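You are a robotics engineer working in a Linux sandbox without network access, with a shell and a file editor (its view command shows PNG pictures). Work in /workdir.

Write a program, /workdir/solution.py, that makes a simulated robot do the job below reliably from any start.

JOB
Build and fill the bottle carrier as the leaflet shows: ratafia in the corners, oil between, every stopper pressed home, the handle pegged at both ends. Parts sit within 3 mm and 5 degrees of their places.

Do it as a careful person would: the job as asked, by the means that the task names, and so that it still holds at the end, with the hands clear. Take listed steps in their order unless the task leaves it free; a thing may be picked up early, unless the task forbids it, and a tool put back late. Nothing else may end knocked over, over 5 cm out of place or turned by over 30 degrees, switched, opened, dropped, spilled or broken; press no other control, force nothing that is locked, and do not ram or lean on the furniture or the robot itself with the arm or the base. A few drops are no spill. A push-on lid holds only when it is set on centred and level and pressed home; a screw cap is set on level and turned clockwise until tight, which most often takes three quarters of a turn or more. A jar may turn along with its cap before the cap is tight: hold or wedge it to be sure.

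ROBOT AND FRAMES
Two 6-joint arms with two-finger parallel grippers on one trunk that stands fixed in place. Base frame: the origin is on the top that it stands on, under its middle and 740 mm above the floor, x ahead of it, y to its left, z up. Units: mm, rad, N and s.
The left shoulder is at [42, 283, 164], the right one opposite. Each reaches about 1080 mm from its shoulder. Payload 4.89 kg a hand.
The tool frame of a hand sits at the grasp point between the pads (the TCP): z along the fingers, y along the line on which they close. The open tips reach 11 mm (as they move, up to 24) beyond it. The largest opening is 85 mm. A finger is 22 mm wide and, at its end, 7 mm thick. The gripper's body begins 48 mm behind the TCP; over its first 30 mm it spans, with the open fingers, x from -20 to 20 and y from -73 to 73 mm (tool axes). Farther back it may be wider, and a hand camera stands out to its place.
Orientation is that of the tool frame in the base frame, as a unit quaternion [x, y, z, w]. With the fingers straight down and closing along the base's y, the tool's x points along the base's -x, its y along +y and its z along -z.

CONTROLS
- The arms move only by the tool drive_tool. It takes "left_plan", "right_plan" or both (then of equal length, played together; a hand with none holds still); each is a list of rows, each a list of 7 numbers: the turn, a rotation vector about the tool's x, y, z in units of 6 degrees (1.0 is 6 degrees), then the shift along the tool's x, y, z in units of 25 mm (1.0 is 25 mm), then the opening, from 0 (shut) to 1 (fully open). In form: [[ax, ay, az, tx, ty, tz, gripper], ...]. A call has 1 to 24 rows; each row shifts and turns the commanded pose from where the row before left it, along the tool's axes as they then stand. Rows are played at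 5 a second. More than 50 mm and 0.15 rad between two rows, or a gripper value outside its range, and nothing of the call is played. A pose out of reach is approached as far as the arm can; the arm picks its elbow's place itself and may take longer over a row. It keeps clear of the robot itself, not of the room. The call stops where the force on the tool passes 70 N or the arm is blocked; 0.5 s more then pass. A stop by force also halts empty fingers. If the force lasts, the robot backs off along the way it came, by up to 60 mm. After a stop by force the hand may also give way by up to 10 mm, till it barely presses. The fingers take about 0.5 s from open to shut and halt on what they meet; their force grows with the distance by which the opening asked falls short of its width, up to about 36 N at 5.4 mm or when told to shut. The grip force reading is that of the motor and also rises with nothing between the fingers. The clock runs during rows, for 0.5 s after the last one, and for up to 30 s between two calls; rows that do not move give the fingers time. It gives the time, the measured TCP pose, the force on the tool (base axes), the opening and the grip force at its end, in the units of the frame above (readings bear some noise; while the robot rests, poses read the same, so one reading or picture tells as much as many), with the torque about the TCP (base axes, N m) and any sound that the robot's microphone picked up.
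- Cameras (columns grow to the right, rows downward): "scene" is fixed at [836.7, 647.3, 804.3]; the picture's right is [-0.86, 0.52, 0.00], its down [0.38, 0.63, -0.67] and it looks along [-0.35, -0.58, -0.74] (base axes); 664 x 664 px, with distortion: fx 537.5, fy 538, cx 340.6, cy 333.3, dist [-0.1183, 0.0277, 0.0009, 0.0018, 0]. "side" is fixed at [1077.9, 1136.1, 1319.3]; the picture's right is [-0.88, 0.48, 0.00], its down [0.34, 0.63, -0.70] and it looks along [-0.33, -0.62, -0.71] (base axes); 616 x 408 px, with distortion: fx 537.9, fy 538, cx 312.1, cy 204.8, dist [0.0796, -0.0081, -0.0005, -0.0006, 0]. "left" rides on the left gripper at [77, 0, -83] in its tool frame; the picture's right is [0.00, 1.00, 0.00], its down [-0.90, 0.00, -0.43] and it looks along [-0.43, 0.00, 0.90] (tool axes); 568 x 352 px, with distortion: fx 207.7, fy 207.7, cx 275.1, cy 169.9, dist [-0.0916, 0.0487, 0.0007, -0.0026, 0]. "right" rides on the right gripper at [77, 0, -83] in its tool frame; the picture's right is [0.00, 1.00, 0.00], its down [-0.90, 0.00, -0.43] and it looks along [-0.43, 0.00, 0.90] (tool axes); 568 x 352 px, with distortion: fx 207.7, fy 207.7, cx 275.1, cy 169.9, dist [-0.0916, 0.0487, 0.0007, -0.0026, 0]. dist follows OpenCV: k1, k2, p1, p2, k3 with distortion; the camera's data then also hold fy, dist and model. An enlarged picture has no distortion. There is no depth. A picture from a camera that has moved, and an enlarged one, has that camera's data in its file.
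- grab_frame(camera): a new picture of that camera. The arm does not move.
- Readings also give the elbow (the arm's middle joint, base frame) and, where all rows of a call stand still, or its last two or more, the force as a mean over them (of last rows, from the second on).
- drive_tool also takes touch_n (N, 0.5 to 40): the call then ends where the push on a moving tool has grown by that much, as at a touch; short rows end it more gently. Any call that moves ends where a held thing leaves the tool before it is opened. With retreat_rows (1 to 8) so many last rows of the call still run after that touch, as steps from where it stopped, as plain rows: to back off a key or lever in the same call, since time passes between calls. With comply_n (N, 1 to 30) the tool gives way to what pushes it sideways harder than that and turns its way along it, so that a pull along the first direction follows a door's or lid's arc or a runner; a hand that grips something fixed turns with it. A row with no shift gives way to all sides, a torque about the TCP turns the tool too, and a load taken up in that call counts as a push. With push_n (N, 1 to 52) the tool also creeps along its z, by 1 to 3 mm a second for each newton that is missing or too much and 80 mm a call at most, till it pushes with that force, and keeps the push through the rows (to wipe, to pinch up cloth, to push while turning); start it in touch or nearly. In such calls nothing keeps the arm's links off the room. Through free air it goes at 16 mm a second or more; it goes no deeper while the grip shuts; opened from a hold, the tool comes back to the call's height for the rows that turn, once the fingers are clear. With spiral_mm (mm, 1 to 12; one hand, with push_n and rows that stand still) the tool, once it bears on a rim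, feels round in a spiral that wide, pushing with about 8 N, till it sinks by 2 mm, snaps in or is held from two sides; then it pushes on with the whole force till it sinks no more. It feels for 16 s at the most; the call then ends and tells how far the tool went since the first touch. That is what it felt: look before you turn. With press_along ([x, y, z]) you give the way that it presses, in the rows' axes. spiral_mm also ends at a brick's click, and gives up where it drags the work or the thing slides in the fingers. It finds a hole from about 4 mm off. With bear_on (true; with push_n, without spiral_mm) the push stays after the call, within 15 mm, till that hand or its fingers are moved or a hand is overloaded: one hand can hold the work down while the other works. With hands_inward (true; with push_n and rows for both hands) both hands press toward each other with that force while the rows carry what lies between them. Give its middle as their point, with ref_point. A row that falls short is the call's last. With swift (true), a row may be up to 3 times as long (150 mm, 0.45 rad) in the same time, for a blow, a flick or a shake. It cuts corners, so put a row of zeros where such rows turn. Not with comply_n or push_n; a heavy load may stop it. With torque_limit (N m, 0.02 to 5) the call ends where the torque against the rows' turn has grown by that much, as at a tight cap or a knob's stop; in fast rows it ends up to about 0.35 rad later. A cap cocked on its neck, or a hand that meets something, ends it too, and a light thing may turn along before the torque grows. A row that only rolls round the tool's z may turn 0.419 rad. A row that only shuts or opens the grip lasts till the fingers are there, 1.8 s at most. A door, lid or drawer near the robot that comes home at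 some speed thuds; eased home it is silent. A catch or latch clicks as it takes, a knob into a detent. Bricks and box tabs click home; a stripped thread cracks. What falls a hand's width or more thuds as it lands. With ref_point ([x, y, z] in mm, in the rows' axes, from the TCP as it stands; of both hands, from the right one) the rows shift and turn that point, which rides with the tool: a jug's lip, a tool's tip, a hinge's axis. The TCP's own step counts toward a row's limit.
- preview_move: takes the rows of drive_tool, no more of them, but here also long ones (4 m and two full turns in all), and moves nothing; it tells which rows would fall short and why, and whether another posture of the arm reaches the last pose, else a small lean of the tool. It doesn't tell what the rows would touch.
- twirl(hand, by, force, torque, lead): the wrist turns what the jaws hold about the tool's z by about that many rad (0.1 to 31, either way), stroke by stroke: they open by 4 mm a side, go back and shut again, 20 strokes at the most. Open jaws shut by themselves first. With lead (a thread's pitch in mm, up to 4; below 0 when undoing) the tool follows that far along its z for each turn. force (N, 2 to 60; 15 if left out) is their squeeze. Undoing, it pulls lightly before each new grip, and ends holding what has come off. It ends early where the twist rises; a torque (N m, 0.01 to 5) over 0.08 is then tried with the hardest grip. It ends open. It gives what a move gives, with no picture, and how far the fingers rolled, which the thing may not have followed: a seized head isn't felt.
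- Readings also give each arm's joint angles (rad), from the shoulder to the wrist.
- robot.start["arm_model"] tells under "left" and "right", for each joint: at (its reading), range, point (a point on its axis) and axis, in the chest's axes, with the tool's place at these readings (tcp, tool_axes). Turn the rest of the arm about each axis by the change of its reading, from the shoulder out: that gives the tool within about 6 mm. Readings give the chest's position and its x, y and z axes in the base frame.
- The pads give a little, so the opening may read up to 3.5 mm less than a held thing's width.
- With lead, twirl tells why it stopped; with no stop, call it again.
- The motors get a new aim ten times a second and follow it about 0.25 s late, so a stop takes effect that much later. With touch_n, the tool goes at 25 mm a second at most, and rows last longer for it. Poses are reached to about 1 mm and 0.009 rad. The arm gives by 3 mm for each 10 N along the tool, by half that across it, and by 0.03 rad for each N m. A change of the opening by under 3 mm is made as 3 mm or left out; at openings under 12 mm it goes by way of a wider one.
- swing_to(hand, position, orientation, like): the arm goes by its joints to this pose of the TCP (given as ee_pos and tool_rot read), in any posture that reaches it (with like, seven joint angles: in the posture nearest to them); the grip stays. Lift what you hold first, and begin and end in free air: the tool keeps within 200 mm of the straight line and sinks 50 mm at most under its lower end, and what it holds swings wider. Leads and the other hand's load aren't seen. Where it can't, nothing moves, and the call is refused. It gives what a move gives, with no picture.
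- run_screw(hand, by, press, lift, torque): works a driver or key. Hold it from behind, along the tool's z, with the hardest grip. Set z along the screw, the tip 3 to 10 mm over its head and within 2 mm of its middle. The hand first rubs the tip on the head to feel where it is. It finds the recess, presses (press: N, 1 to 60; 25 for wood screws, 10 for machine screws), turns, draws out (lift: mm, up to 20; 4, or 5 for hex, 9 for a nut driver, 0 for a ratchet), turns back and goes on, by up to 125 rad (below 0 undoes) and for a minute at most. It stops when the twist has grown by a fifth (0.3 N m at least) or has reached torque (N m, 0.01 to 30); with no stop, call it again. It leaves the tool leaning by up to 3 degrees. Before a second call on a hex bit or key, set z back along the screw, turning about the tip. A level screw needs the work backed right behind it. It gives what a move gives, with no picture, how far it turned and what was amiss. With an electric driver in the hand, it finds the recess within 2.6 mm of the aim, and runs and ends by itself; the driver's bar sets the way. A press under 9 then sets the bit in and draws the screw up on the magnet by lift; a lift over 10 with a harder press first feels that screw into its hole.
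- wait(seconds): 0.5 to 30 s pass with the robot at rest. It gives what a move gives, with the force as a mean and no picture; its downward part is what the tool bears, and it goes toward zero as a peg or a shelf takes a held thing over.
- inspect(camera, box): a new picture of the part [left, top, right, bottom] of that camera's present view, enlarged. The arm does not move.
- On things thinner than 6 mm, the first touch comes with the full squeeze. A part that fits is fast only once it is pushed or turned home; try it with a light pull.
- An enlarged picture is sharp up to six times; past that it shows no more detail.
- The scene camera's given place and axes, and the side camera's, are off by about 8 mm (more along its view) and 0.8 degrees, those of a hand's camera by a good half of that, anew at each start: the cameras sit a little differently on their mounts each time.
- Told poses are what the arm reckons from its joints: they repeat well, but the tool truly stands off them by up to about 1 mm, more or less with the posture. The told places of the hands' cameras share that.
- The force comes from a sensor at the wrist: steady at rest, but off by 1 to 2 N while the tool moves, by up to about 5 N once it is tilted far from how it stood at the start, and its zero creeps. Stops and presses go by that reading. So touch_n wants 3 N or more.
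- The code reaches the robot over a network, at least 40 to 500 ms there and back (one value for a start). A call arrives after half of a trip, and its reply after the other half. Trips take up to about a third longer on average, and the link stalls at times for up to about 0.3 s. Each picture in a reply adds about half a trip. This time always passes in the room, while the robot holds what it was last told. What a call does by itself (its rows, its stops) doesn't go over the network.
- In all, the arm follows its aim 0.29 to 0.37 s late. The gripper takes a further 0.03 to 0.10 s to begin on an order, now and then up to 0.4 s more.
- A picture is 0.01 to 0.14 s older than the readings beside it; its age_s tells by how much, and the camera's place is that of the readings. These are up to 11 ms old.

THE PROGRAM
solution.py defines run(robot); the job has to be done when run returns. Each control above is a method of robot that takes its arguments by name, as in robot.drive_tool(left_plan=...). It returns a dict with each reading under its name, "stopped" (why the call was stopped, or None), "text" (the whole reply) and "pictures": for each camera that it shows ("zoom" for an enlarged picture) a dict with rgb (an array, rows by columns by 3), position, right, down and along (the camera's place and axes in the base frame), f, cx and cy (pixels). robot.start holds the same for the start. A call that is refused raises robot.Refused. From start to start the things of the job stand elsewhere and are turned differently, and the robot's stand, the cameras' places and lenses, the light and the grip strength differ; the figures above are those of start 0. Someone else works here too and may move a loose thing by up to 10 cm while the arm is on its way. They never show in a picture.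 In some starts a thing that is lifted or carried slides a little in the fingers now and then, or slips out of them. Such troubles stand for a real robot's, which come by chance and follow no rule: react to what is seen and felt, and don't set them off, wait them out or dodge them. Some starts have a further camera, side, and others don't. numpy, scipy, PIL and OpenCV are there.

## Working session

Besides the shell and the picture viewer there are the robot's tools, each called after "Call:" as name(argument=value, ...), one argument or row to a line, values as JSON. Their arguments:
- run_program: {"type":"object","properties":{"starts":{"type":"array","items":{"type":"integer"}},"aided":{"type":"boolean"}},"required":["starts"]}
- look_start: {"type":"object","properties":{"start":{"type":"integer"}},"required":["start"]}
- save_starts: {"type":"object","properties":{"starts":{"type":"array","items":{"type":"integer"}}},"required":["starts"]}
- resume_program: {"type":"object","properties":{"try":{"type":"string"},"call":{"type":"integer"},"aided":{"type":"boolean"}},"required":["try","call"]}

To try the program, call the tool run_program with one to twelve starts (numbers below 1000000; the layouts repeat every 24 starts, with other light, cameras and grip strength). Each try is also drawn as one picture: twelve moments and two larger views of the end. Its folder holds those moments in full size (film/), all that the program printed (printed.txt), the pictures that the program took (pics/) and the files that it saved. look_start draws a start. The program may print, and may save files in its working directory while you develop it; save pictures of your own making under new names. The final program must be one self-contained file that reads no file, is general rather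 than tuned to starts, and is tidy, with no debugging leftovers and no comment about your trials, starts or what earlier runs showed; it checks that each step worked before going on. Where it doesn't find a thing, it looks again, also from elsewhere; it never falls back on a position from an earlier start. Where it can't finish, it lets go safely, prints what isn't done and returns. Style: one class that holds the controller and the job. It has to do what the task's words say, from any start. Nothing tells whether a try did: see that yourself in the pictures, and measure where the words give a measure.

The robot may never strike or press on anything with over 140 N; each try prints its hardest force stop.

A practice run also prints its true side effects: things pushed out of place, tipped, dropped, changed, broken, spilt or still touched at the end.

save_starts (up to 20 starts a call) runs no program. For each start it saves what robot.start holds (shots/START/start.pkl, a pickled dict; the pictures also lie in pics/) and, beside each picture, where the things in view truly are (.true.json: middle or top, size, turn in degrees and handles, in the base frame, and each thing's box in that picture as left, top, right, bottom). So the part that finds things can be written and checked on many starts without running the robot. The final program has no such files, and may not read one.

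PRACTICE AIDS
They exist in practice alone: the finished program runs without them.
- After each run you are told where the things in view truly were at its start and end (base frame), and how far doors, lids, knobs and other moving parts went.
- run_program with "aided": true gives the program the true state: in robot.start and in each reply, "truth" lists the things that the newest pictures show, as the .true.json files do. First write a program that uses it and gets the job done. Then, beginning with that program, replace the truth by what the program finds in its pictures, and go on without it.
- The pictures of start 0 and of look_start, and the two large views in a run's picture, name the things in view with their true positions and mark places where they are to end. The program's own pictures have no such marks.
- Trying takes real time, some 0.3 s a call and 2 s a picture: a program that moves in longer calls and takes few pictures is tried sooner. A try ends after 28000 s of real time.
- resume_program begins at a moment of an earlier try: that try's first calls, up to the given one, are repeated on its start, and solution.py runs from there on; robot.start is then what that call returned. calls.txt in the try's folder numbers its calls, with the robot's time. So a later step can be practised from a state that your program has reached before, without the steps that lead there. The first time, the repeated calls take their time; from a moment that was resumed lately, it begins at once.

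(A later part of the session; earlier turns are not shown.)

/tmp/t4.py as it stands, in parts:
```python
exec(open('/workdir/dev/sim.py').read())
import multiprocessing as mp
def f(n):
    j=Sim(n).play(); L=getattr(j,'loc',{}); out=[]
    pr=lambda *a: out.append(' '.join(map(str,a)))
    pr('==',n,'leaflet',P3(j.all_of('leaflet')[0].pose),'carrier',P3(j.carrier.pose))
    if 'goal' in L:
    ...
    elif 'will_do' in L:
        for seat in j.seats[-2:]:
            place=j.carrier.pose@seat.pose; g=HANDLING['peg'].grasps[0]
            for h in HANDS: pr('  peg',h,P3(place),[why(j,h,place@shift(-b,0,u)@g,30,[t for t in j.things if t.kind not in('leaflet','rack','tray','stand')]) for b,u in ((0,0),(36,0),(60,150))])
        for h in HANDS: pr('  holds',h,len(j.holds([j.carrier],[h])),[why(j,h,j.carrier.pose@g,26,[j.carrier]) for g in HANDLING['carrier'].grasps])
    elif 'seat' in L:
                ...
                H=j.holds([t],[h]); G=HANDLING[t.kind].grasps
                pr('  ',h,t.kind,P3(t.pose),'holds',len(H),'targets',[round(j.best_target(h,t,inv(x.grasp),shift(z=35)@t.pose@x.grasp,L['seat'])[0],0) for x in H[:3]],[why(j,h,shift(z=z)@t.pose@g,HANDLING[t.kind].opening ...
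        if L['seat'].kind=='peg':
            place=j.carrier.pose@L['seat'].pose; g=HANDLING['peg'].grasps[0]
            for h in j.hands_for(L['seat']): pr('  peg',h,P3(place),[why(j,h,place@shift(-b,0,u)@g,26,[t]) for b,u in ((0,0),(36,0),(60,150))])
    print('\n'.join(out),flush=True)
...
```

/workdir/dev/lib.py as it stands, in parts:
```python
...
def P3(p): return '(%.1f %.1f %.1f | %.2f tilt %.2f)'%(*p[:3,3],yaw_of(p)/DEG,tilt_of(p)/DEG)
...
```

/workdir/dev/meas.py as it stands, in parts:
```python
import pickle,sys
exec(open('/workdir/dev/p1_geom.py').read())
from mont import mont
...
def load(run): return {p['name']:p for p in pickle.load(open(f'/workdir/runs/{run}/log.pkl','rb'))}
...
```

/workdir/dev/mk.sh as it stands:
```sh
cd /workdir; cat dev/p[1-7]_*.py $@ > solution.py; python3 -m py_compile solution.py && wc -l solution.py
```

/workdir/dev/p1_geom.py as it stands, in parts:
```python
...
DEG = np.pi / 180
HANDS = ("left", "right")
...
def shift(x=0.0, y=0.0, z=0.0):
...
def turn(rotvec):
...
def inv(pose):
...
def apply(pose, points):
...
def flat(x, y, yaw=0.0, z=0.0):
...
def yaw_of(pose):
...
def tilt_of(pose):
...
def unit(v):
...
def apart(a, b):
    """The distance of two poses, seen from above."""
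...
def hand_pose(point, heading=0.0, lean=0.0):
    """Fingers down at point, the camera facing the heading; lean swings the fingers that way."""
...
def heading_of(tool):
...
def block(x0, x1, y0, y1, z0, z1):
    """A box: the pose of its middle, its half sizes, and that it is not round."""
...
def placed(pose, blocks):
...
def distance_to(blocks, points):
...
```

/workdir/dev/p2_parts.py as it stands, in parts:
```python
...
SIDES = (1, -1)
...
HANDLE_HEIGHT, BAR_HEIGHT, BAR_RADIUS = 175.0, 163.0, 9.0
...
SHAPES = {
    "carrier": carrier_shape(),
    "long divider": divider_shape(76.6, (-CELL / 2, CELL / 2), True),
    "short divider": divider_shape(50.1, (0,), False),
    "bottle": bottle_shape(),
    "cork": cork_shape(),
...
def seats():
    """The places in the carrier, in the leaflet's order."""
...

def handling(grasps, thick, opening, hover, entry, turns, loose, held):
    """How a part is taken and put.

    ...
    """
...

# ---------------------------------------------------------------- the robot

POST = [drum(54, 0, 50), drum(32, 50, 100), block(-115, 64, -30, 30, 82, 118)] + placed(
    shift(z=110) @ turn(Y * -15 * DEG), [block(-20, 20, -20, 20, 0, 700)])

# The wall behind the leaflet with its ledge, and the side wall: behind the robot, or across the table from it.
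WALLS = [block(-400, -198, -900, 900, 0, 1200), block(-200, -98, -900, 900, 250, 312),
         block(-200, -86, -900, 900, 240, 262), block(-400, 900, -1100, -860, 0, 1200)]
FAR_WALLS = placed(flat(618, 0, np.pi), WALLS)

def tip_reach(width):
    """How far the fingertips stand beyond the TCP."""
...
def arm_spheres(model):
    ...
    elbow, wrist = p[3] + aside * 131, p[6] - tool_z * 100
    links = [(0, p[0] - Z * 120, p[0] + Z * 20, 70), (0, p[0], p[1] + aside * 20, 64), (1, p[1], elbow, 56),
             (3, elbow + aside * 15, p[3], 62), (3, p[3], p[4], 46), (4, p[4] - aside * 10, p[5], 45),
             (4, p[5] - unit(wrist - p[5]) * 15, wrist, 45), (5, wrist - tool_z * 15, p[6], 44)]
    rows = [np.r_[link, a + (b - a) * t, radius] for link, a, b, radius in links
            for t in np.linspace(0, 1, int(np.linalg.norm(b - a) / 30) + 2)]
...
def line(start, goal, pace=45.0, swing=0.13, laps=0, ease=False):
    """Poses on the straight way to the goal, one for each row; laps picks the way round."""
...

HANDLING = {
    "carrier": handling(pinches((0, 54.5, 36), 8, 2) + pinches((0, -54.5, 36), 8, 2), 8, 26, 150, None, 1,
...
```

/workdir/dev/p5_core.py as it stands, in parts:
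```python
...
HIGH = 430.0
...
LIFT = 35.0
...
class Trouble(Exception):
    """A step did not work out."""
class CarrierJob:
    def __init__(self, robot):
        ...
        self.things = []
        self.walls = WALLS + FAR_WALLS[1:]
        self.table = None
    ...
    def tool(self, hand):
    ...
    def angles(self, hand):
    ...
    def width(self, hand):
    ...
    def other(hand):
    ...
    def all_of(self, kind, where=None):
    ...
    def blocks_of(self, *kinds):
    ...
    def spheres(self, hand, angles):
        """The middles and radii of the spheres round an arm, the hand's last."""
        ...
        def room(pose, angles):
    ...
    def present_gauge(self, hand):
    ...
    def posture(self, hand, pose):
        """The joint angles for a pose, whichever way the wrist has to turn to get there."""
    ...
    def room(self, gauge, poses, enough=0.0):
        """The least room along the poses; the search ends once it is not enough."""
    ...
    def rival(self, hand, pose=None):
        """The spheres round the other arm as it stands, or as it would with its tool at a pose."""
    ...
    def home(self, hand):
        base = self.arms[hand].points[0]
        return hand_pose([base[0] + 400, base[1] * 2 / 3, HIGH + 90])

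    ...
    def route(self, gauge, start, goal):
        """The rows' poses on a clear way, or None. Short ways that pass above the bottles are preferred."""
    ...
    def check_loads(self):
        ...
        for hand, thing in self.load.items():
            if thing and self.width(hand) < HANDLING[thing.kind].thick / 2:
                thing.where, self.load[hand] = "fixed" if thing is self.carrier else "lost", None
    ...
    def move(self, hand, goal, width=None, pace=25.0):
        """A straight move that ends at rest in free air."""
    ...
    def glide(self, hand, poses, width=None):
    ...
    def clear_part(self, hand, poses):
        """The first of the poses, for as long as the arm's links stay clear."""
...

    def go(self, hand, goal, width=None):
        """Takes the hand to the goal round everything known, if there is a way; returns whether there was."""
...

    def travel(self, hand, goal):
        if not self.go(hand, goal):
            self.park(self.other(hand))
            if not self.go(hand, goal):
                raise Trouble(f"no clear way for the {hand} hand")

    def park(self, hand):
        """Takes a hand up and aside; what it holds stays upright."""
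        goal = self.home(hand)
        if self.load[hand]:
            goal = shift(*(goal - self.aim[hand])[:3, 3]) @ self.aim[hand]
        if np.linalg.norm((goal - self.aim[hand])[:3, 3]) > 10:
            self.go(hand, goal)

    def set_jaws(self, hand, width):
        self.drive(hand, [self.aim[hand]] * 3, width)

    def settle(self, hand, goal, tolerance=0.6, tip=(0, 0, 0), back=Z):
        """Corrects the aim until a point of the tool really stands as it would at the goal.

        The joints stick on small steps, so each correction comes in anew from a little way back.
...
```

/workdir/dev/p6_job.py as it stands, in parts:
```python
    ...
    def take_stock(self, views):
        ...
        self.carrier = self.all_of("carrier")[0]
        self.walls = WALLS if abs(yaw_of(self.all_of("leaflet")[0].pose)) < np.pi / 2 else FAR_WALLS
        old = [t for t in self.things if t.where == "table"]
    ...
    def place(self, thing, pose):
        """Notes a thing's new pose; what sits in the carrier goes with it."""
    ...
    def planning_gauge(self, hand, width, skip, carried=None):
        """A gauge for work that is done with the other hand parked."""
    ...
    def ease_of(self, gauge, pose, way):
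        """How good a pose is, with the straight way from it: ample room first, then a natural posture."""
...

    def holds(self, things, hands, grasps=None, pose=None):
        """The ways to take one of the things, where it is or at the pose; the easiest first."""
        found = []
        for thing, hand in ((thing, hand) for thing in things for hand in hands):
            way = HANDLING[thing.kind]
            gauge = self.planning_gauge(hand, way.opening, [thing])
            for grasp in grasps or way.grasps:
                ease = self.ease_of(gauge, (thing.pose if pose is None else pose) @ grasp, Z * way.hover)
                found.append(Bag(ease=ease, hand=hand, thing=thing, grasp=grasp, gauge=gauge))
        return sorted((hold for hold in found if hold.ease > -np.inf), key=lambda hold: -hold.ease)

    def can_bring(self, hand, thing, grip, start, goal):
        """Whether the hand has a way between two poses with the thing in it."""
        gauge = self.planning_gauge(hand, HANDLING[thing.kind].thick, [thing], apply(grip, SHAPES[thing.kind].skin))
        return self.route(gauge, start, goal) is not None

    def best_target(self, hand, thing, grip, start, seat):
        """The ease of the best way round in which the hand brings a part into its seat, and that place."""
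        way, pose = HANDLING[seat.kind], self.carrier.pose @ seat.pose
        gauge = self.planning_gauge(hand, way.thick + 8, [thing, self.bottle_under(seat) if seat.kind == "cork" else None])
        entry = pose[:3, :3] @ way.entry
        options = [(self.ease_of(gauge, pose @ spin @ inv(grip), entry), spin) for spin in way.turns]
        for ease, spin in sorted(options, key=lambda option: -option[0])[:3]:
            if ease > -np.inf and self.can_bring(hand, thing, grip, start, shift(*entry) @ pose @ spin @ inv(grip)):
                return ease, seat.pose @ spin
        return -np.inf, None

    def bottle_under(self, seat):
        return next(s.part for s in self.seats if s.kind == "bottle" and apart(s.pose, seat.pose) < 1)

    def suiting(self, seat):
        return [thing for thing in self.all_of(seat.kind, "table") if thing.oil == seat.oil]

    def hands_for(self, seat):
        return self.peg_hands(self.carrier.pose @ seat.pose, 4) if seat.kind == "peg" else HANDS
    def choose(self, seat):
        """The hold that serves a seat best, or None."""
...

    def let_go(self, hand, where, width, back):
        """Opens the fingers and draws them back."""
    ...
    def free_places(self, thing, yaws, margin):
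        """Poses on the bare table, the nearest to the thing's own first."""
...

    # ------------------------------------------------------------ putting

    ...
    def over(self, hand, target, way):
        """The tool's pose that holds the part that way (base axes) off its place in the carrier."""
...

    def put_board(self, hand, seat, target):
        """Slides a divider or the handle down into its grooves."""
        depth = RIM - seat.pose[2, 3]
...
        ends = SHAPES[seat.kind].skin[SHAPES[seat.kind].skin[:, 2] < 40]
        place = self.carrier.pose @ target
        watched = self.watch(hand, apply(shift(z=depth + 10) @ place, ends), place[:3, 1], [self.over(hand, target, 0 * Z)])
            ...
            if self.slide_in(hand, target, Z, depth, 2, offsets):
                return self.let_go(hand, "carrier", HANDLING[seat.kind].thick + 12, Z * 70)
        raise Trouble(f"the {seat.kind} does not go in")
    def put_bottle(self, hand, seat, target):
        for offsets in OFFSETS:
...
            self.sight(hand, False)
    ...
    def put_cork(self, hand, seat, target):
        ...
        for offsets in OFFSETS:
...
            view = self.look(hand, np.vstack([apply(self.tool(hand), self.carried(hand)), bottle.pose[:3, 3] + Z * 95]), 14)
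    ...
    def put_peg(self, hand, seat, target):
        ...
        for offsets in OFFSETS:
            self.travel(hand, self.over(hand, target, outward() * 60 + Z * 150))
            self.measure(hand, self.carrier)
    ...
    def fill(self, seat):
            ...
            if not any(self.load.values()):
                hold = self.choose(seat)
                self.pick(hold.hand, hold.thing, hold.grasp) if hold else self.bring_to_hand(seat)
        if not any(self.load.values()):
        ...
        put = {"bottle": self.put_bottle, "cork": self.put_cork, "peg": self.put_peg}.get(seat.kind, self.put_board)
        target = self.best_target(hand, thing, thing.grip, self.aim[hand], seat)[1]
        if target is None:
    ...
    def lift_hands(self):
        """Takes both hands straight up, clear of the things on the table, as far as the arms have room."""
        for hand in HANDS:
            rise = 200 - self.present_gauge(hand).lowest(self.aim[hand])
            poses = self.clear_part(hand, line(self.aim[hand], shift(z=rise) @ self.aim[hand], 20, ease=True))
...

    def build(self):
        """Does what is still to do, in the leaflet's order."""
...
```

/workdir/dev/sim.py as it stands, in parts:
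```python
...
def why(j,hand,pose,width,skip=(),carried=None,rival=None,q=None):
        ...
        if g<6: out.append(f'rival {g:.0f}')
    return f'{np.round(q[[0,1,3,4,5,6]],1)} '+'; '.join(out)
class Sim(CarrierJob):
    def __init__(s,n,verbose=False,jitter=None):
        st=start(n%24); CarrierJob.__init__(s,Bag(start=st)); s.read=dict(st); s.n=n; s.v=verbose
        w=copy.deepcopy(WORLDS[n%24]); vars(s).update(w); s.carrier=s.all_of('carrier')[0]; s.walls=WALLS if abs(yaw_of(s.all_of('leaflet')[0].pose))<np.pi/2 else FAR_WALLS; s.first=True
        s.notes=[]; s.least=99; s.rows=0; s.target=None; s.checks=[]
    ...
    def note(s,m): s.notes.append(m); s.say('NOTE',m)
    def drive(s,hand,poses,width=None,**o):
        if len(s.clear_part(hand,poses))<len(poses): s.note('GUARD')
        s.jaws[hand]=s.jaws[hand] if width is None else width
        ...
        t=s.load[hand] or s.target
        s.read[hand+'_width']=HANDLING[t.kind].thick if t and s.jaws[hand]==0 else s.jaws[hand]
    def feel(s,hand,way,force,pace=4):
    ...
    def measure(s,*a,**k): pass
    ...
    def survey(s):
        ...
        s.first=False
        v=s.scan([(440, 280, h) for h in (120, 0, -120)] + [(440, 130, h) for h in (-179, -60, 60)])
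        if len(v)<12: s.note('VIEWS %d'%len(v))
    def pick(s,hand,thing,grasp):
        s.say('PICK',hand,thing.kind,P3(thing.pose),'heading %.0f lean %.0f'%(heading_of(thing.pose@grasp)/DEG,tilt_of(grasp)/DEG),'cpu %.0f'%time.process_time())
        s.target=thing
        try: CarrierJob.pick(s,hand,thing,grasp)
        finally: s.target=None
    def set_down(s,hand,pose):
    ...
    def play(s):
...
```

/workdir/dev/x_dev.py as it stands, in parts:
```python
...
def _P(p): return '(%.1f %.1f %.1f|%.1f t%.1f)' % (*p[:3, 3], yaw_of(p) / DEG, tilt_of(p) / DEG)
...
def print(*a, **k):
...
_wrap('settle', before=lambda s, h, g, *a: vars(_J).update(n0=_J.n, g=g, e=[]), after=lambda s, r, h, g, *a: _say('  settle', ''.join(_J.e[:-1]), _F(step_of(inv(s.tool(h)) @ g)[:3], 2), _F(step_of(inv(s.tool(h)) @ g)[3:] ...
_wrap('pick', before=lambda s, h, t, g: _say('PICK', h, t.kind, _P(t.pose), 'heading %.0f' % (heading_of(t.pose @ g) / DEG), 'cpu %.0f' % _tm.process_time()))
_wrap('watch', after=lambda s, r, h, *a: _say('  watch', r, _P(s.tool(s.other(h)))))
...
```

View /tmp/m.png

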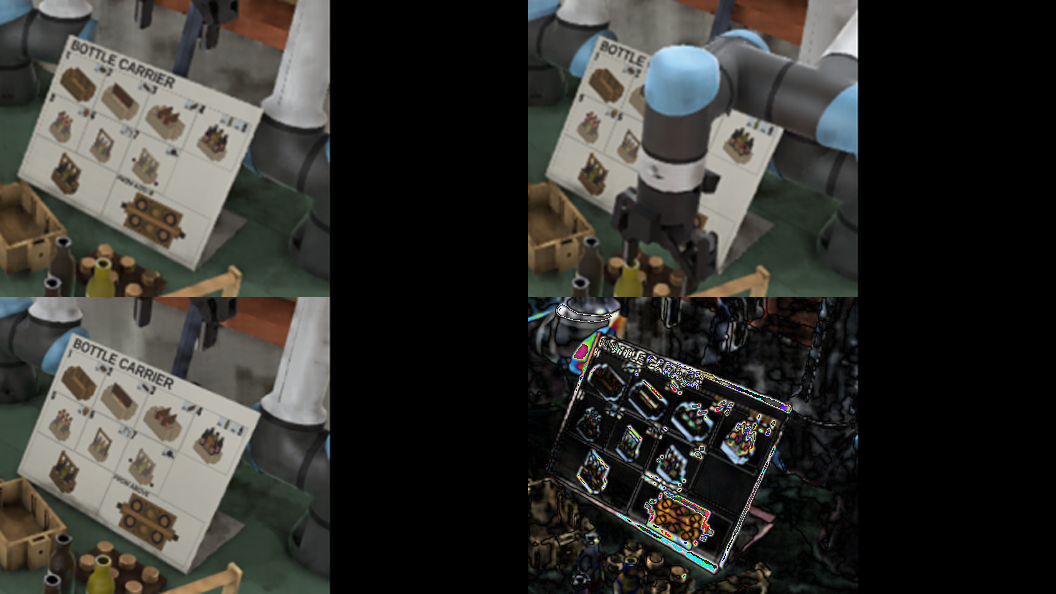

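```bash
cd /workdir; cat > dev/ed.py <<'E'
p1,p2,p3,p4,p5,p6=('/workdir/dev/'+n for n in ('p1_geom.py','p2_parts.py','p3_vision.py','p4_search.py','p5_core.py','p6_job.py'))
def sub(f,a,b,n=1):
    s=open(f).read(); assert s.count(a)>=1,(f,a); open(f,'w').write(s.replace(a,b) if n==0 else s.replace(a,b,n))
def between(f,a,b,new):
    s=open(f).read(); i=s.index(a); j=len(s) if b is None else s.index(b,i); open(f,'w').write(s[:i]+new+s[j:])
E
python3 - <<'E'
exec(open('/workdir/dev/ed.py').read())
between(p2,'def handling(','# ---------------------------------------------------------------- the robot','''def handling(grasps, hover, lookout, entry, turns, loose, held):
    """How a part is taken and put.

    hover: the height of the last look before it is taken; lookout and entry: where it is held, off its
    place, for a look at the carrier and before it goes in; turns: in how many turns about z it fits
    there; loose and held: how far (mm, degrees) it may be from where it is expected, on the table and
    in the fingers.
    """
    scale = np.array([1, 1, 1, DEG, DEG, DEG])
    return Bag(grasps=grasps, hover=hover, lookout=lookout, entry=entry, loose=loose * scale, held=held * scale,
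               turns=[turn(Z * 2 * np.pi * k / turns) for k in range(turns)])


def pinches(points, headings, thick, opening, leans=(0,), rolls=(0,), depth=0.0):
    """Grasps that put the tips of the shut fingers that deep beyond one of the points; angles in degrees."""
    return [Bag(pose=hand_pose(point, heading * DEG, lean * DEG) @ turn(X * roll * DEG) @ shift(z=depth - tip_reach(thick)),
                thick=thick, opening=opening)
            for point in points for roll in rolls for lean in leans for heading in headings]


''')
between(p2,'# The wall behind','def tip_reach','''
def walls(table_front, facing_the_window):
    """The window wall with its sill and the side wall. The robot has the window in its back, or across the table."""
    blocks = [block(-500, -218, -900, 900, 0, 1200), block(-300, -117, -900, 900, 0, 300),
              block(-300, -107, -900, 900, 245, 305), block(-400, 900, -1100, -860, 0, 1200)]
    return placed(shift(np.clip(table_front - 703, -48, 0)) if facing_the_window else flat(618, 0, np.pi), blocks)


''')
sub(p2,'facing_the_window):','window_behind):'); sub(p2,'if facing_the_window','if window_behind')
between(p2,'    links = [(0,','    rows = [np.r_[link','''    links = [(0, p[0] - Z * 120, p[0] + Z * 20, 66), (0, p[0], p[1] + aside * 20, 62), (1, p[1], elbow, 53),
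             (3, elbow + aside * 10, p[3], 58), (3, p[3], p[4], 44), (4, p[4] - aside * 10, p[5], 45),
             (4, p[5] - unit(wrist - p[5]) * 15, wrist, 45), (5, wrist - tool_z * 15, p[6], 44)]
''')
between(p2,'HANDLING = {',None,'''BOTH_WAYS, BOARD_LEANS = (0, 180), (0, 15, -15, 28, -28)
HANDLING = {
    "carrier": handling(pinches([(0, s * 54.5, 36) for s in SIDES], BOTH_WAYS, 8, 26), 150, None, None, 1,
                        (8, 8, 0, 0, 0, 4), (6, 2, 6, 3, 3, 2)),
    "long divider": handling(pinches([(x, 0, 33) for x in (0, 49, -49)], BOTH_WAYS, 5, 22, BOARD_LEANS), 90, Z * 74, Z * 74, 2,
                             (8, 8, 0, 2, 0, 5), (9, 0.7, 9, 1, 8, 1)),
    "short divider": handling(pinches([(x, 0, 33) for x in (24, -24)], BOTH_WAYS, 5, 22, BOARD_LEANS), 70, Z * 74, Z * 74, 2,
                              (8, 8, 0, 2, 0, 5), (9, 0.7, 9, 1, 8, 1)),
    "bottle": handling(pinches([(0, 0, 121)], range(0, 360, 30), 25, 42, (0, 25, -25), depth=17), 70, Z * 143, Z * 143, 12,
                       (8, 8, 0, 0, 0, 0), (6, 0.7, 8, 1, 6, 0)),
    "cork": handling(pinches([(0, 0, 16.5)], range(0, 360, 20), 27, 38), 70, Z * 50, Z * 50, 12,
                     (8, 8, 0, 0, 0, 0), (5, 0.7, 4, 0, 6, 0)),
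    "handle": handling(pinches([(0, 0, BAR_HEIGHT)], BOTH_WAYS, 18, 50, (0, 18, -18, 33, -33), (0, 22, -22), 11), 90,
                       Z * 150, Z * 68, 2, (12, 12, 0, 7, 0, 5), (9, 0.7, 6, 6, 5, 1)),
    "peg": handling(pinches([(-4, 0, -3)], [0], 18, 32, [24]), 60, X * -50 + Z * 130, X * -36, 1,
                    (8, 8, 0, 0, 0, 25), (0, 0.7, 5, 0, 10, 2)),
}
# Grasps that serve to move a peg, though not to put it in: across its head, or end to end.
PEG_PINCHES = (pinches([(0, 0, -3)], BOTH_WAYS, 18, 32, (0, 20, -20))
               + pinches([(10.5, 0, -4)], (90, 270), 39, 51, (0, 15, -15)))


''')
sub(p5,'self.walls = WALLS + FAR_WALLS[1:]','self.walls = walls(np.inf, True) + walls(np.inf, False)[1:]')
sub(p6,'self.walls = WALLS if abs(yaw_of(self.all_of("leaflet")[0].pose)) < np.pi / 2 else FAR_WALLS','self.walls = walls(self.table[..., 0].max(), abs(yaw_of(self.all_of("leaflet")[0].pose)) < np.pi / 2)')
sub(p5,'HANDLING[thing.kind].thick / 2','thing.grasp.thick / 2')
sub(p5,'0) - 4\n','0) - 2\n')
between(p5,'    def travel(','    def set_jaws','''    def travel(self, hand, goal):
        if not self.go(hand, goal):
            self.make_way(hand)
            if not self.go(hand, goal):
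                raise Trouble(f"no clear way for the {hand} hand")

    def park(self, hand):
        """Takes a hand up and aside, keeping what it holds upright; returns whether it is there."""
        goal = self.home(hand)
        if self.load[hand]:
            goal = shift(*(goal - self.aim[hand])[:3, 3]) @ self.aim[hand]
        return np.linalg.norm((goal - self.aim[hand])[:3, 3]) < 10 or self.go(hand, goal)

    def make_way(self, hand):
        """Parks the other hand; this one goes first if it has to."""
        if not self.park(self.other(hand)):
            self.park(hand)
            self.park(self.other(hand))

''')
sub(p6,'self.park(self.other(hand))','self.make_way(hand)',0)
between(p6,'    def holds(','    def bottle_under','''    def holds(self, things, hands, grasps=None, pose=None):
        """The ways to take one of the things, where it is or at the pose; the easiest first."""
        found = []
        for thing, hand in ((thing, hand) for thing in things for hand in hands):
            gauges = {}
            for grasp in grasps or HANDLING[thing.kind].grasps:
                gauge = gauges[grasp.opening] = gauges.get(grasp.opening) or self.planning_gauge(hand, grasp.opening, [thing])
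                at = (thing.pose if pose is None else pose) @ grasp.pose
                found.append(Bag(ease=self.ease_of(gauge, at, Z * LIFT), hand=hand, thing=thing, grasp=grasp,
                                 grip=inv(grasp.pose), gauge=gauge, lifted=shift(z=LIFT) @ at))
        return sorted((hold for hold in found if hold.ease > -np.inf), key=lambda hold: -hold.ease)

    def can_fetch(self, hold):
        return self.route(hold.gauge, self.home(hold.hand), hold.lifted) is not None

    def can_bring(self, hold, *stops):
        """Whether the hand has a way along the stops with the thing in it."""
        gauge = self.planning_gauge(hold.hand, hold.grasp.thick, [hold.thing], apply(hold.grip, SHAPES[hold.thing.kind].skin))
        return all(self.route(gauge, a, b) for a, b in zip((hold.lifted,) + stops, stops) if not np.allclose(a, b))

    def best_target(self, hold, seat):
        """The ease of the best way round in which a held part is brought into its seat, and that place."""
        way, pose = HANDLING[seat.kind], self.carrier.pose @ seat.pose
        skip = [hold.thing, self.bottle_under(seat) if seat.kind == "cork" else None]
        gauge = self.planning_gauge(hold.hand, hold.grasp.thick + 8, skip)
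        options = [(self.ease_of(gauge, pose @ spin @ inv(hold.grip), pose[:3, :3] @ way.entry), spin) for spin in way.turns]
        for ease, spin in sorted(options, key=lambda option: -option[0])[:3]:
            stops = [pose @ shift(*off) @ spin @ inv(hold.grip) for off in (way.lookout, way.entry)]
            if ease > -np.inf and self.can_bring(hold, *stops):
                return ease, seat.pose @ spin
        return -np.inf, None

''')
between(p6,'    def hands_for(','    def let_go','''    def choose(self, seat, things, pose=None):
        """The hold on one of the things that serves a seat best, or None."""
        def serves(hold):
            hold.ease += self.best_target(hold, seat)[0]
            return hold.ease > -np.inf and self.can_fetch(hold)

        holds = filter(serves, self.holds(things, HANDS, pose=pose))
        return max(islice(holds, 3), key=lambda hold: hold.ease, default=None)

    def pick(self, hold):
        """Looks at a thing once more, takes it and lifts it clear."""
        hand, thing, grasp = hold.hand, hold.thing, hold.grasp
        self.make_way(hand)
        if self.jaws[hand] != grasp.opening:
            self.set_jaws(hand, grasp.opening)
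        higher = line(hold.lifted, shift(z=HANDLING[thing.kind].hover - LIFT) @ hold.lifted, 12)
        self.travel(hand, next((pose for pose in higher[::-1] if self.room(hold.gauge, [hold.lifted, pose]) > 4), hold.lifted))
        self.measure(hand, thing)
        goal = thing.pose @ grasp.pose
        self.move(hand, shift(z=32) @ goal)
        self.settle(hand, shift(z=32) @ goal, 0.8)
        if self.feel(hand, -Z * 32, 6, 5):
            raise Trouble(f"the fingers met something on the way to the {thing.kind}")
        self.settle(hand, goal, 0.8)
        grip = inv(self.tool(hand)) @ thing.pose
        self.set_jaws(hand, 0)
        if not -4.2 < self.width(hand) - grasp.thick < 2.5:
            self.set_jaws(hand, grasp.opening)
            raise Trouble(f"the fingers did not close on the {thing.kind}")
        thing.grasp, thing.grip = grasp, shift(y=-(grip @ grasp.pose)[1, 3]) @ grip
        thing.where, self.load[hand] = "hand", thing
        self.move(hand, shift(z=LIFT) @ self.aim[hand], pace=12)

''')
between(p6,'        way = HANDLING[thing.kind]\n        self.travel(hand, shift(z=35)','    # ------------------------------------------------------------ putting','''        self.travel(hand, shift(z=LIFT) @ pose @ inv(thing.grip))
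        self.settle(hand, shift(z=LIFT) @ pose @ inv(thing.grip))
        self.feel(hand, -Z * (LIFT + 6), 4, 3)
        self.let_go(hand, "fixed" if thing is self.carrier else "table", thing.grasp.opening, Z * LIFT)
        self.place(thing, flat(*thing.pose[:2, 3], yaw_of(thing.pose), pose[2, 3]))
        self.rise(hand, HANDLING[thing.kind].hover - LIFT)
        self.measure(hand, thing)

    def relocate(self, thing, grasps, places):
        """Moves a thing to the first of the places that a hand can take it to; returns whether there was one."""
        holds = list(islice(filter(self.can_fetch, self.holds([thing], HANDS, grasps)), 8))
        for pose in places if holds else ():
            for hold in holds:
                down = pose @ hold.grasp.pose
                if self.ease_of(hold.gauge, down, Z * LIFT) > -np.inf and self.can_bring(hold, shift(z=LIFT) @ down):
                    self.pick(hold)
                    self.set_down(hold.hand, pose)
                    return True
        return False

    def make_room(self):
        """Moves the empty carrier if the hands could not get at its two ends once it is full."""
        way = HANDLING["peg"]
        grip = inv(way.grasps[0].pose)
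        tall, low = POST + self.walls + self.blocks_of("leaflet"), self.blocks_of("rack", "tray", "stand") + POST
        gauges = [(self.gauge(hand, 30, tall, rival=self.rival(hand, self.home(self.other(hand)))),
                   self.gauge(hand, 30, low, apply(grip, SHAPES["peg"].skin))) for hand in HANDS]

        def open_end(place, margin):
            poses = [place @ shift(*off) @ inv(grip) for off in (0 * X, way.entry, (way.entry + way.lookout) / 2, way.lookout)]
            return any(self.room(wide, poses, margin) > margin and self.room(near, poses[:2]) > 3
                       and abs(self.posture(wide.hand, poses[0])[-1]) < 2.9 for wide, near in gauges)

        will_do = lambda carrier, margin: all(open_end(carrier @ seat.pose, margin) for seat in self.seats[-2:])
        if will_do(self.carrier.pose, 5):
            return
        for margin in (14, 7):
            places = self.free_places(self.carrier, np.arange(-90, 91, 10) * DEG, margin - 1)
            if self.relocate(self.carrier, None, (pose for pose in places if will_do(pose, margin))):
                return
        raise Trouble("there is no room to work at the carrier's ends")

    def bring_to_hand(self, seat):
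        """Moves a part that no hand can take as it lies, or a bottle that stands in its way."""
        for thing in self.suiting(seat):
            if thing.kind == "peg":
                places = islice(self.free_places(thing, np.arange(-180, 180, 30) * DEG, 25), 600)
                handy = (pose for pose in places if any(hold.ease > 12 for hold in self.holds([thing], HANDS, pose=pose))
                         and self.choose(seat, [thing], pose))
                if self.relocate(thing, PEG_PINCHES, handy):
                    return
        for thing in self.suiting(seat):
            for bottle in sorted(self.all_of("bottle", "table"), key=lambda b: apart(b.pose, thing.pose)):
                away = (pose for pose in self.free_places(bottle, [0], 40) if apart(pose, thing.pose) > 170)
                if 0 < apart(bottle.pose, thing.pose) < 150 and self.relocate(bottle, None, away):
                    return
        raise Trouble(f"no {seat.kind} was found within reach")

''')
sub(p6,'''        self.travel(hand, self.over(hand, target, HANDLING[seat.kind].entry))
''','''        self.approach(hand, seat, target)
''')
sub(p6,'HANDLING[seat.kind].thick + 12','self.load[hand].grasp.thick + 12')
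sub(p6,'    def put_board(','''    def approach(self, hand, seat, target):
        """Brings the held part to where it starts into its seat, after a look at the carrier from above the bottles."""
        way = HANDLING[seat.kind]
        off = lambda vector: self.over(hand, target, (self.carrier.pose @ seat.pose)[:3, :3] @ vector)
        self.travel(hand, off(way.lookout))
        if not np.allclose(way.lookout, way.entry):
            self.measure(hand, self.carrier)
            self.travel(hand, off(way.entry))

    def put_board(''')
sub(p6,'self.travel(hand, self.over(hand, target, HANDLING["bottle"].entry))','self.approach(hand, seat, target)')
sub(p6,'self.travel(hand, self.over(hand, on_bottle(), HANDLING["cork"].entry))','self.approach(hand, seat, on_bottle())')
between(p6,'            self.travel(hand, self.over(hand, target, outward() * 60','            place = self.carrier.pose @ target','            self.approach(hand, seat, target)\n')
sub(p6,'''self.choose(seat)
                self.pick(hold.hand, hold.thing, hold.grasp)''','''self.choose(seat, self.suiting(seat))
                self.pick(hold)''')
sub(p6,'self.best_target(hand, thing, thing.grip, self.aim[hand], seat)[1]','self.best_target(Bag(hand=hand, thing=thing, grasp=thing.grasp, grip=thing.grip, lifted=self.aim[hand]), seat)[1]')
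between(p6,'            rise = 200 -','    def build','''            self.rise(hand, 200 - self.present_gauge(hand).lowest(self.aim[hand]))

''')
sub(p6,'clear of the things on the table, as far as the arms have room.','clear of the things on the table.')
sub(p5,'    def go(self','''    def rise(self, hand, height):
        """Lifts a hand straight up by that much, or as far as its arm has room."""
        poses = self.clear_part(hand, line(self.aim[hand], shift(z=height) @ self.aim[hand], 15, ease=True))
        if height > 0 and poses:
            self.glide(hand, poses)

    def go(self''')
# sim + dev
f='/workdir/dev/sim.py'
sub(f,"s.walls=WALLS if abs(yaw_of(s.all_of('leaflet')[0].pose))<np.pi/2 else FAR_WALLS","s.walls=walls(s.table[...,0].max(),abs(yaw_of(s.all_of('leaflet')[0].pose))<np.pi/2)")
sub(f,"HANDLING[t.kind].thick if t and","(s.target or t.grasp).thick if t and")
sub(f,"def pick(s,hand,thing,grasp):\n","def pick(s,hold):\n        hand,thing,grasp=hold.hand,hold.thing,hold.grasp.pose\n")
sub(f,"s.target=thing","s.target=hold.grasp"); sub(f,"CarrierJob.pick(s,hand,thing,grasp)","CarrierJob.pick(s,hold)")
f='/workdir/dev/x_dev.py'
sub(f,"lambda s, h, t, g: _say('PICK', h, t.kind, _P(t.pose), 'heading %.0f' % (heading_of(t.pose @ g) / DEG),","lambda s, o: _say('PICK', o.hand, o.thing.kind, _P(o.thing.pose), 'heading %.0f tilt %.0f' % (heading_of(o.lifted) / DEG, tilt_of(o.lifted) / DEG),")
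f='/tmp/t4.py'
sub(f,"g=HANDLING['peg'].grasps[0]","g=HANDLING['peg'].grasps[0].pose",0)
sub(f,"j.carrier.pose@g,26","j.carrier.pose@g.pose,26")
sub(f,"j.best_target(h,t,inv(x.grasp),shift(z=35)@t.pose@x.grasp,L['seat'])","j.best_target(x,L['seat'])")
sub(f,"t.pose@g,HANDLING[t.kind].opening,[t]) for g in G[:1] for z in (0,HANDLING[t.kind].hover)","t.pose@g.pose,g.opening,[t]) for g in G[:1] for z in (0,35)")
sub(f,"j.hands_for(L['seat'])","HANDS"); sub(f,"(60,150)","(50,130)",0)
sub(f,"L=getattr(j,'loc',{}); out=[]","L=getattr(j,'loc',{}); out=[]\n    if not L: return")
sub('/workdir/dev/sim.py',"{np.round(q[[0,1,3,4,5,6]],1)} '","q{q[0]:.2f}/{q[1]:.2f}/{q[6]:.1f} '")
E
export OMP_NUM_THREADS=1 OPENBLAS_NUM_THREADS=1; timeout 570 python3 /tmp/t4.py 0 1 2 18 19 21 5 6 7 14 15 16 17 20 22 2>&1 | sed 's/\.[0-9]\([ )]\)/\1/g; s/ tilt 0.00//g'
```

```text
0 FAIL no clear way for the right hand in fill/pick/pick/travel seat 4 least 1 rows 878 cpu 17 ['moved carrier 63mm -20deg', 'GUARD', 'GUARD']
== 0 leaflet (278 88 0 | 6.84) carrier (476 -29 0 | 60.04)
  start (460 -279 520 | -180.00) q0.01/-0.11/0 
  goal  (498 334 197 | 120.00 tilt 25.00) q0.77/0.87/1 walls h545 a5 c99; rival -94 other at (463 88 282 | 90.00 tilt 30.00)
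2 FAIL no bottle was found within reach in fill/bring_to_hand seat 8 least 11 rows 1404 cpu 50 ['moved carrier 45mm 10deg']
== 2 leaflet (271 -98 0 | 6.08) carrier (487 -71 0 | 49.41)
   left bottle (406 -476 0 | 0.00) holds 0 targets [] ['no IK', 'no IK']
   right bottle (406 -476 0 | 0.00) holds 0 targets [] ['q-0.55/-0.26/-0 leaflet h183 a-28 c99', 'q-0.55/-0.32/-0 leaflet h193 a-28 c99']
1 ok least 1 rows 2669 cpu 79 ['moved carrier 102mm 30deg', 'moved bottle 89mm 0deg', 'moved peg 146mm -150deg']
19 FAIL no bottle was found within reach in fill/bring_to_hand seat 8 least 5 rows 1359 cpu 33 ['moved carrier 45mm 0deg']
== 19 leaflet (295 -110 0 | 1.41) carrier (451 -62 0 | 64.21)
   left bottle (551 -450 0 | 0.00) holds 0 targets [] ['no IK', 'no IK']
   right bottle (551 -450 0 | 0.00) holds 0 targets [] ['q-0.34/0.11/-0 leaflet h261 a-22 c99', 'q-0.34/0.06/-0 leaflet h277 a-19 c99']
18 ok least 4 rows 2759 cpu 68 ['moved peg 0mm 30deg', 'moved peg 28mm -0deg']
21 ok least 2 rows 2629 cpu 53 ['moved peg 0mm -30deg']
5 ok least 10 rows 2560 cpu 52 ['moved peg 0mm 60deg']
7 FAIL no clear way for the left hand in fill/pick/pick/travel seat 4 least 12 rows 779 cpu 19 []
== 7 leaflet (273 -100 0 | 0.01) carrier (419 1 0 | 88.46)
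  start (392 2 204 | 148.46) q0.64/0.12/0 
  goal  (517 -264 198 | 120.00) q0.82/0.85/-0  other at (459 -280 520 | -180.00)
6 ok least 9 rows 2568 cpu 62 ['moved peg 40mm -0deg']
14 ok least 9 rows 2637 cpu 56 ['moved peg 20mm -30deg']
15 ok least 16 rows 2857 cpu 89 ['moved carrier 20mm 0deg', 'moved peg 20mm 90deg', 'moved peg 63mm 90deg']
16 ok least 9 rows 2538 cpu 56 ['moved peg 20mm -30deg', 'moved peg 28mm -0deg']
20 ok least 1 rows 2831 cpu 58 ['moved carrier 0mm 20deg', 'moved peg 60mm 60deg', 'moved peg 0mm -30deg']
17 ok least 5 rows 2611 cpu 60 ['moved peg 28mm 0deg']
22 ok least 4 rows 2768 cpu 66 ['moved peg 0mm 30deg', 'moved peg 20mm 0deg']
```

```bash
cd /workdir; python3 - <<'E'
exec(open('/workdir/dev/ed.py').read())
sub(p2,'(0, 25, -25), depth=17','(0, 22, -25, -45), depth=17')
between(p6,'        higher = line(hold.lifted','        self.measure(hand, thing)\n        goal','''        higher = [shift(z=(HANDLING[thing.kind].hover - LIFT) * share) @ hold.lifted for share in (1, 0.5)]
        if not any(self.room(hold.gauge, [hold.lifted, pose]) > 4 and self.go(hand, pose) for pose in higher):
            self.travel(hand, hold.lifted)
''')
f='/workdir/dev/sim.py'
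sub(f,"if len(s.clear_part(hand,poses))<len(poses): s.note('GUARD')","""k=len(s.clear_part(hand,poses))
        if k<len(poses): s.note(f'GUARD {hand} in {sys._getframe(2).f_code.co_name}/{sys._getframe(3).f_code.co_name} '+why(s,hand,poses[k],s.jaws[hand],rival=s.rival(hand)))""")
E
cat > /tmp/a.py <<'E'
exec(open('/workdir/dev/sim.py').read())
class S(Sim):
    def park(s,h):
        r=Sim.park(s,h)
        if not r:
            print('park failed',h,P3(s.aim[h]),why(s,h,s.aim[h],s.jaws[h],rival=s.rival(h),q=s.angles(h)),'home',why(s,h,s.home(h),s.jaws[h],rival=s.rival(h)),'other',P3(s.aim[s.other(h)]))
        return r
S(0,True).play()
E
export OMP_NUM_THREADS=1 OPENBLAS_NUM_THREADS=1; python3 /tmp/a.py 2>&1 | cut -c1-250 & python3 /tmp/t4.py 2 7 19 2>&1 | sed 's/\.[0-9]\([ )]\)/\1/g; s/ tilt 0.00//g'; wait
```

```text
park failed left (440.0 130.0 430.0 | -120.00 tilt 0.00) q0.37/-0.06/1.4  home q0.02/-0.11/0.0 leaflet h418 a-2 c99 other (460.1 -279.9 520.0 | 180.00 tilt 0.00)
park failed left (440.0 130.0 430.0 | -120.00 tilt 0.00) q0.37/-0.06/1.4  home q0.02/-0.11/0.0 leaflet h418 a-2 c99 other (460.1 -279.9 520.0 | 180.00 tilt 0.00)
park failed left (440.0 130.0 430.0 | -120.00 tilt 0.00) q0.37/-0.06/1.4  home q0.02/-0.11/0.0 leaflet h418 a-2 c99 other (460.1 -279.9 520.0 | 180.00 tilt 0.00)
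    PICK right carrier (456.6 31.0 0.0 | 80.04 tilt 0.00) heading 80 lean 0 cpu 5
park failed left (440.0 130.0 430.0 | -120.00 tilt 0.00) q0.37/-0.06/1.4  home q0.02/-0.11/0.0 leaflet h418 a-2 c99 other (460.1 -279.9 520.0 | 180.00 tilt 0.00)
park failed left (440.0 130.0 430.0 | -120.00 tilt 0.00) q0.37/-0.06/1.4  home q0.02/-0.11/0.0 leaflet h418 a-2 c99 other (460.1 -279.9 520.0 | 180.00 tilt 0.00)
    NOTE moved carrier 63mm -20deg
    PICK right long divider (363.8 -177.6 12.0 | 70.87 tilt 0.00) heading 71 lean 0 cpu 7
park failed left (440.0 130.0 430.0 | -120.00 tilt 0.00) q0.37/-0.06/1.4  home q0.02/-0.11/0.0 leaflet h418 a-2 c99 other (523.8 -56.3 210.2 | -119.96 tilt 0.00)
park failed left (440.0 130.0 430.0 | -120.00 tilt 0.00) q0.37/-0.06/1.4  home q0.02/-0.11/0.0 leaflet h418 a-2 c99 other (460.1 -279.9 520.0 | -180.00 tilt 0.00)
    PICK right short divider (448.8 -207.7 12.0 | 70.92 tilt 0.00) heading 71 lean 0 cpu 11
park failed left (406.0 92.9 282.3 | 120.00 tilt 30.00) q0.28/-0.31/-0.7  home q0.02/-0.11/0.0 leaflet h418 a-2 c99 other (452.1 -71.5 133.2 | -119.96 tilt 0.00)
park failed left (406.0 92.9 282.3 | 120.00 tilt 30.00) q0.28/-0.31/-0.7  home q0.02/-0.11/0.0 leaflet h418 a-2 c99 other (460.1 -279.9 520.0 | 180.00 tilt 0.00)
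    PICK right short divider (406.4 -192.5 12.0 | 70.74 tilt 0.00) heading 71 lean 0 cpu 14
park failed left (453.2 130.0 282.0 | 105.00 tilt 30.00) q0.11/-0.23/-1.2  home q0.02/-0.11/0.0 leaflet h418 a-2 c99 other (510.6 -18.1 133.2 | 150.04 tilt 0.00)
park failed left (453.2 130.0 282.0 | 105.00 tilt 30.00) q0.11/-0.23/-1.2  home q0.02/-0.11/0.0 leaflet h418 a-2 c99 other (460.1 -279.9 520.0 | 180.00 tilt 0.00)
    PICK right bottle (595.3 -228.8 0.0 | 0.00 tilt 0.00) heading -0 lean 0 cpu 17
park failed left (463.2 88.9 282.0 | 90.00 tilt 30.00) q0.18/-0.10/-1.4  home q0.02/-0.11/0.0 leaflet h418 a-2 c99 other (484.1 -64.0 133.2 | 150.04 tilt 0.00)
park failed left (463.2 88.9 282.0 | 90.00 tilt 30.00) q0.18/-0.10/-1.4  home q0.02/-0.11/0.0 leaflet h418 a-2 c99 other (460.1 -279.9 520.0 | 180.00 tilt 0.00)
    NOTE GUARD right in move/put_bottle q0.56/0.15/0.0 rival -5
    NOTE GUARD right in move/let_go q0.56/0.20/0.0 rival -5
    PICK right bottle (496.7 337.3 0.0 | 0.00 tilt 0.00) heading -60 lean 45 cpu 28
park failed left (463.2 88.9 282.0 | 90.00 tilt 30.00) q0.18/-0.10/-1.4 rival -8 home q0.02/-0.11/0.0 leaflet h418 a-2 c99 other (453.6 -15.8 204.0 | -149.96 tilt 0.00)
park failed left (463.2 88.9 282.0 | 90.00 tilt 30.00) q0.18/-0.10/-1.4  home q0.02/-0.11/0.0 leaflet h418 a-2 c99 other (460.1 -279.9 520.0 | -180.00 tilt 0.00)
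park failed left (463.2 88.9 282.0 | 90.00 tilt 30.00) q0.18/-0.10/-1.4  home q0.02/-0.11/0.0 leaflet h418 a-2 c99 other (460.1 -279.9 520.0 | -180.00 tilt 0.00)
park failed left (463.2 88.9 282.0 | 90.00 tilt 30.00) q0.18/-0.10/-1.4  home q0.02/-0.11/0.0 leaflet h418 a-2 c99 other (460.1 -279.9 520.0 | -180.00 tilt 0.00)
0 FAIL no clear way for the right hand in fill/pick/pick/travel seat 4 least 1 rows 878 cpu 27 ['moved carrier 63mm -20deg', 'GUARD right in move/put_bottle q0.56/0.15/0.0 rival -5', 'GUARD right in move/let_go q0.56/0.20/0.0 rival -5']
7 ok least 12 rows 2356 cpu 60 []
19 ok least 3 rows 2705 cpu 65 ['moved carrier 45mm 0deg', 'moved peg 0mm -30deg']
2 ok least 4 rows 2722 cpu 126 ['moved carrier 45mm 10deg', 'moved peg 89mm 0deg']
```

```bash
cd /workdir; cat > /tmp/a.py <<'E'
exec(open('/workdir/dev/sim.py').read())
J=[Sim(n) for n in range(24)]
for P in ((460,280,520),(420,260,500),(400,260,500),(380,250,480),(400,280,500),(440,280,430),(410,270,430),(400,260,430),(440,130,430)):
    out=[]
    for j in J:
        for h,s in zip(HANDS,SIDES):
            q=j.posture(h,hand_pose([P[0],s*P[1],P[2]])); m,r=j.spheres(h,q)
            out.append((min(distance_to(j.blocks_of('leaflet'),m)-r),min(distance_to(j.walls,m)-r),j.n))
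    print(P,np.round(q[:2],2),'leaf',[(round(a),n) for a,b,n in sorted(out)[:4]],'wall',round(min(b for a,b,n in out)))
print([(j.n,h,round(min(distance_to(j.blocks_of('leaflet'),j.spheres(h,j.angles(h))[0])-j.spheres(h,j.angles(h))[1])),np.round(j.angles(h)[:2],2).tolist()) for j in J for h in HANDS if min(distance_to(j.blocks_of('leaflet'),j.spheres(h,j.angles(h))[0])-j.spheres(h,j.angles(h))[1])<25])
E
python3 /tmp/a.py
```

```text
(460, 280, 520) [ 0.01 -0.11] leaf [(-2, 0), (9, 1), (9, 17), (11, 8)] wall 95
(420, 260, 500) [ 0.07 -0.21] leaf [(11, 0), (16, 1), (17, 17), (20, 7)] wall 72
(400, 260, 500) [ 0.07 -0.25] leaf [(12, 0), (17, 1), (18, 17), (20, 7)] wall 64
(380, 250, 480) [ 0.11 -0.3 ] leaf [(16, 0), (21, 1), (22, 17), (25, 7)] wall 51
(400, 280, 500) [ 0.02 -0.27] leaf [(4, 0), (9, 1), (10, 17), (12, 7)] wall 69
(440, 280, 430) [ 0.01 -0.23] leaf [(4, 0), (9, 1), (9, 17), (12, 7)] wall 74
(410, 270, 430) [ 0.04 -0.29] leaf [(8, 0), (13, 1), (13, 17), (16, 7)] wall 61
(400, 260, 430) [ 0.07 -0.31] leaf [(12, 0), (17, 1), (18, 17), (20, 7)] wall 55
(440, 130, 430) [ 0.37 -0.06] leaf [(33, 2), (38, 19), (41, 0), (45, 9)] wall 57
[(0, 'left', 19, [0.13, -0.29]), (1, 'right', 21, [0.14, -0.03]), (6, 'right', 23, [0.06, 0.15]), (7, 'right', 11, [0.2, 0.21]), (18, 'right', 23, [-0.06, 0.15])]
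```

```bash
cd /workdir; python3 - <<'E'
exec(open('/workdir/dev/ed.py').read())
sub(p5,'hand_pose([base[0] + 400, base[1] * 2 / 3, HIGH + 90])','hand_pose([base[0] + 350, base[1] * 0.61, HIGH + 80])')
sub(p6,'(440, 280, h)','(430, 265, h)'); sub('/workdir/dev/sim.py','(440, 280, h)','(430, 265, h)')
E
export OMP_NUM_THREADS=1 OPENBLAS_NUM_THREADS=1; sh dev/mk.sh dev/x_dev.py; (python3 /tmp/t4.py $(seq 0 23) 2>&1 | sed -u 's/\.[0-9]\([ )]\)/\1/g; s/ tilt 0.00//g' > /tmp/sim_all.txt &) ; sleep 2
```

```text
1747 solution.py
```

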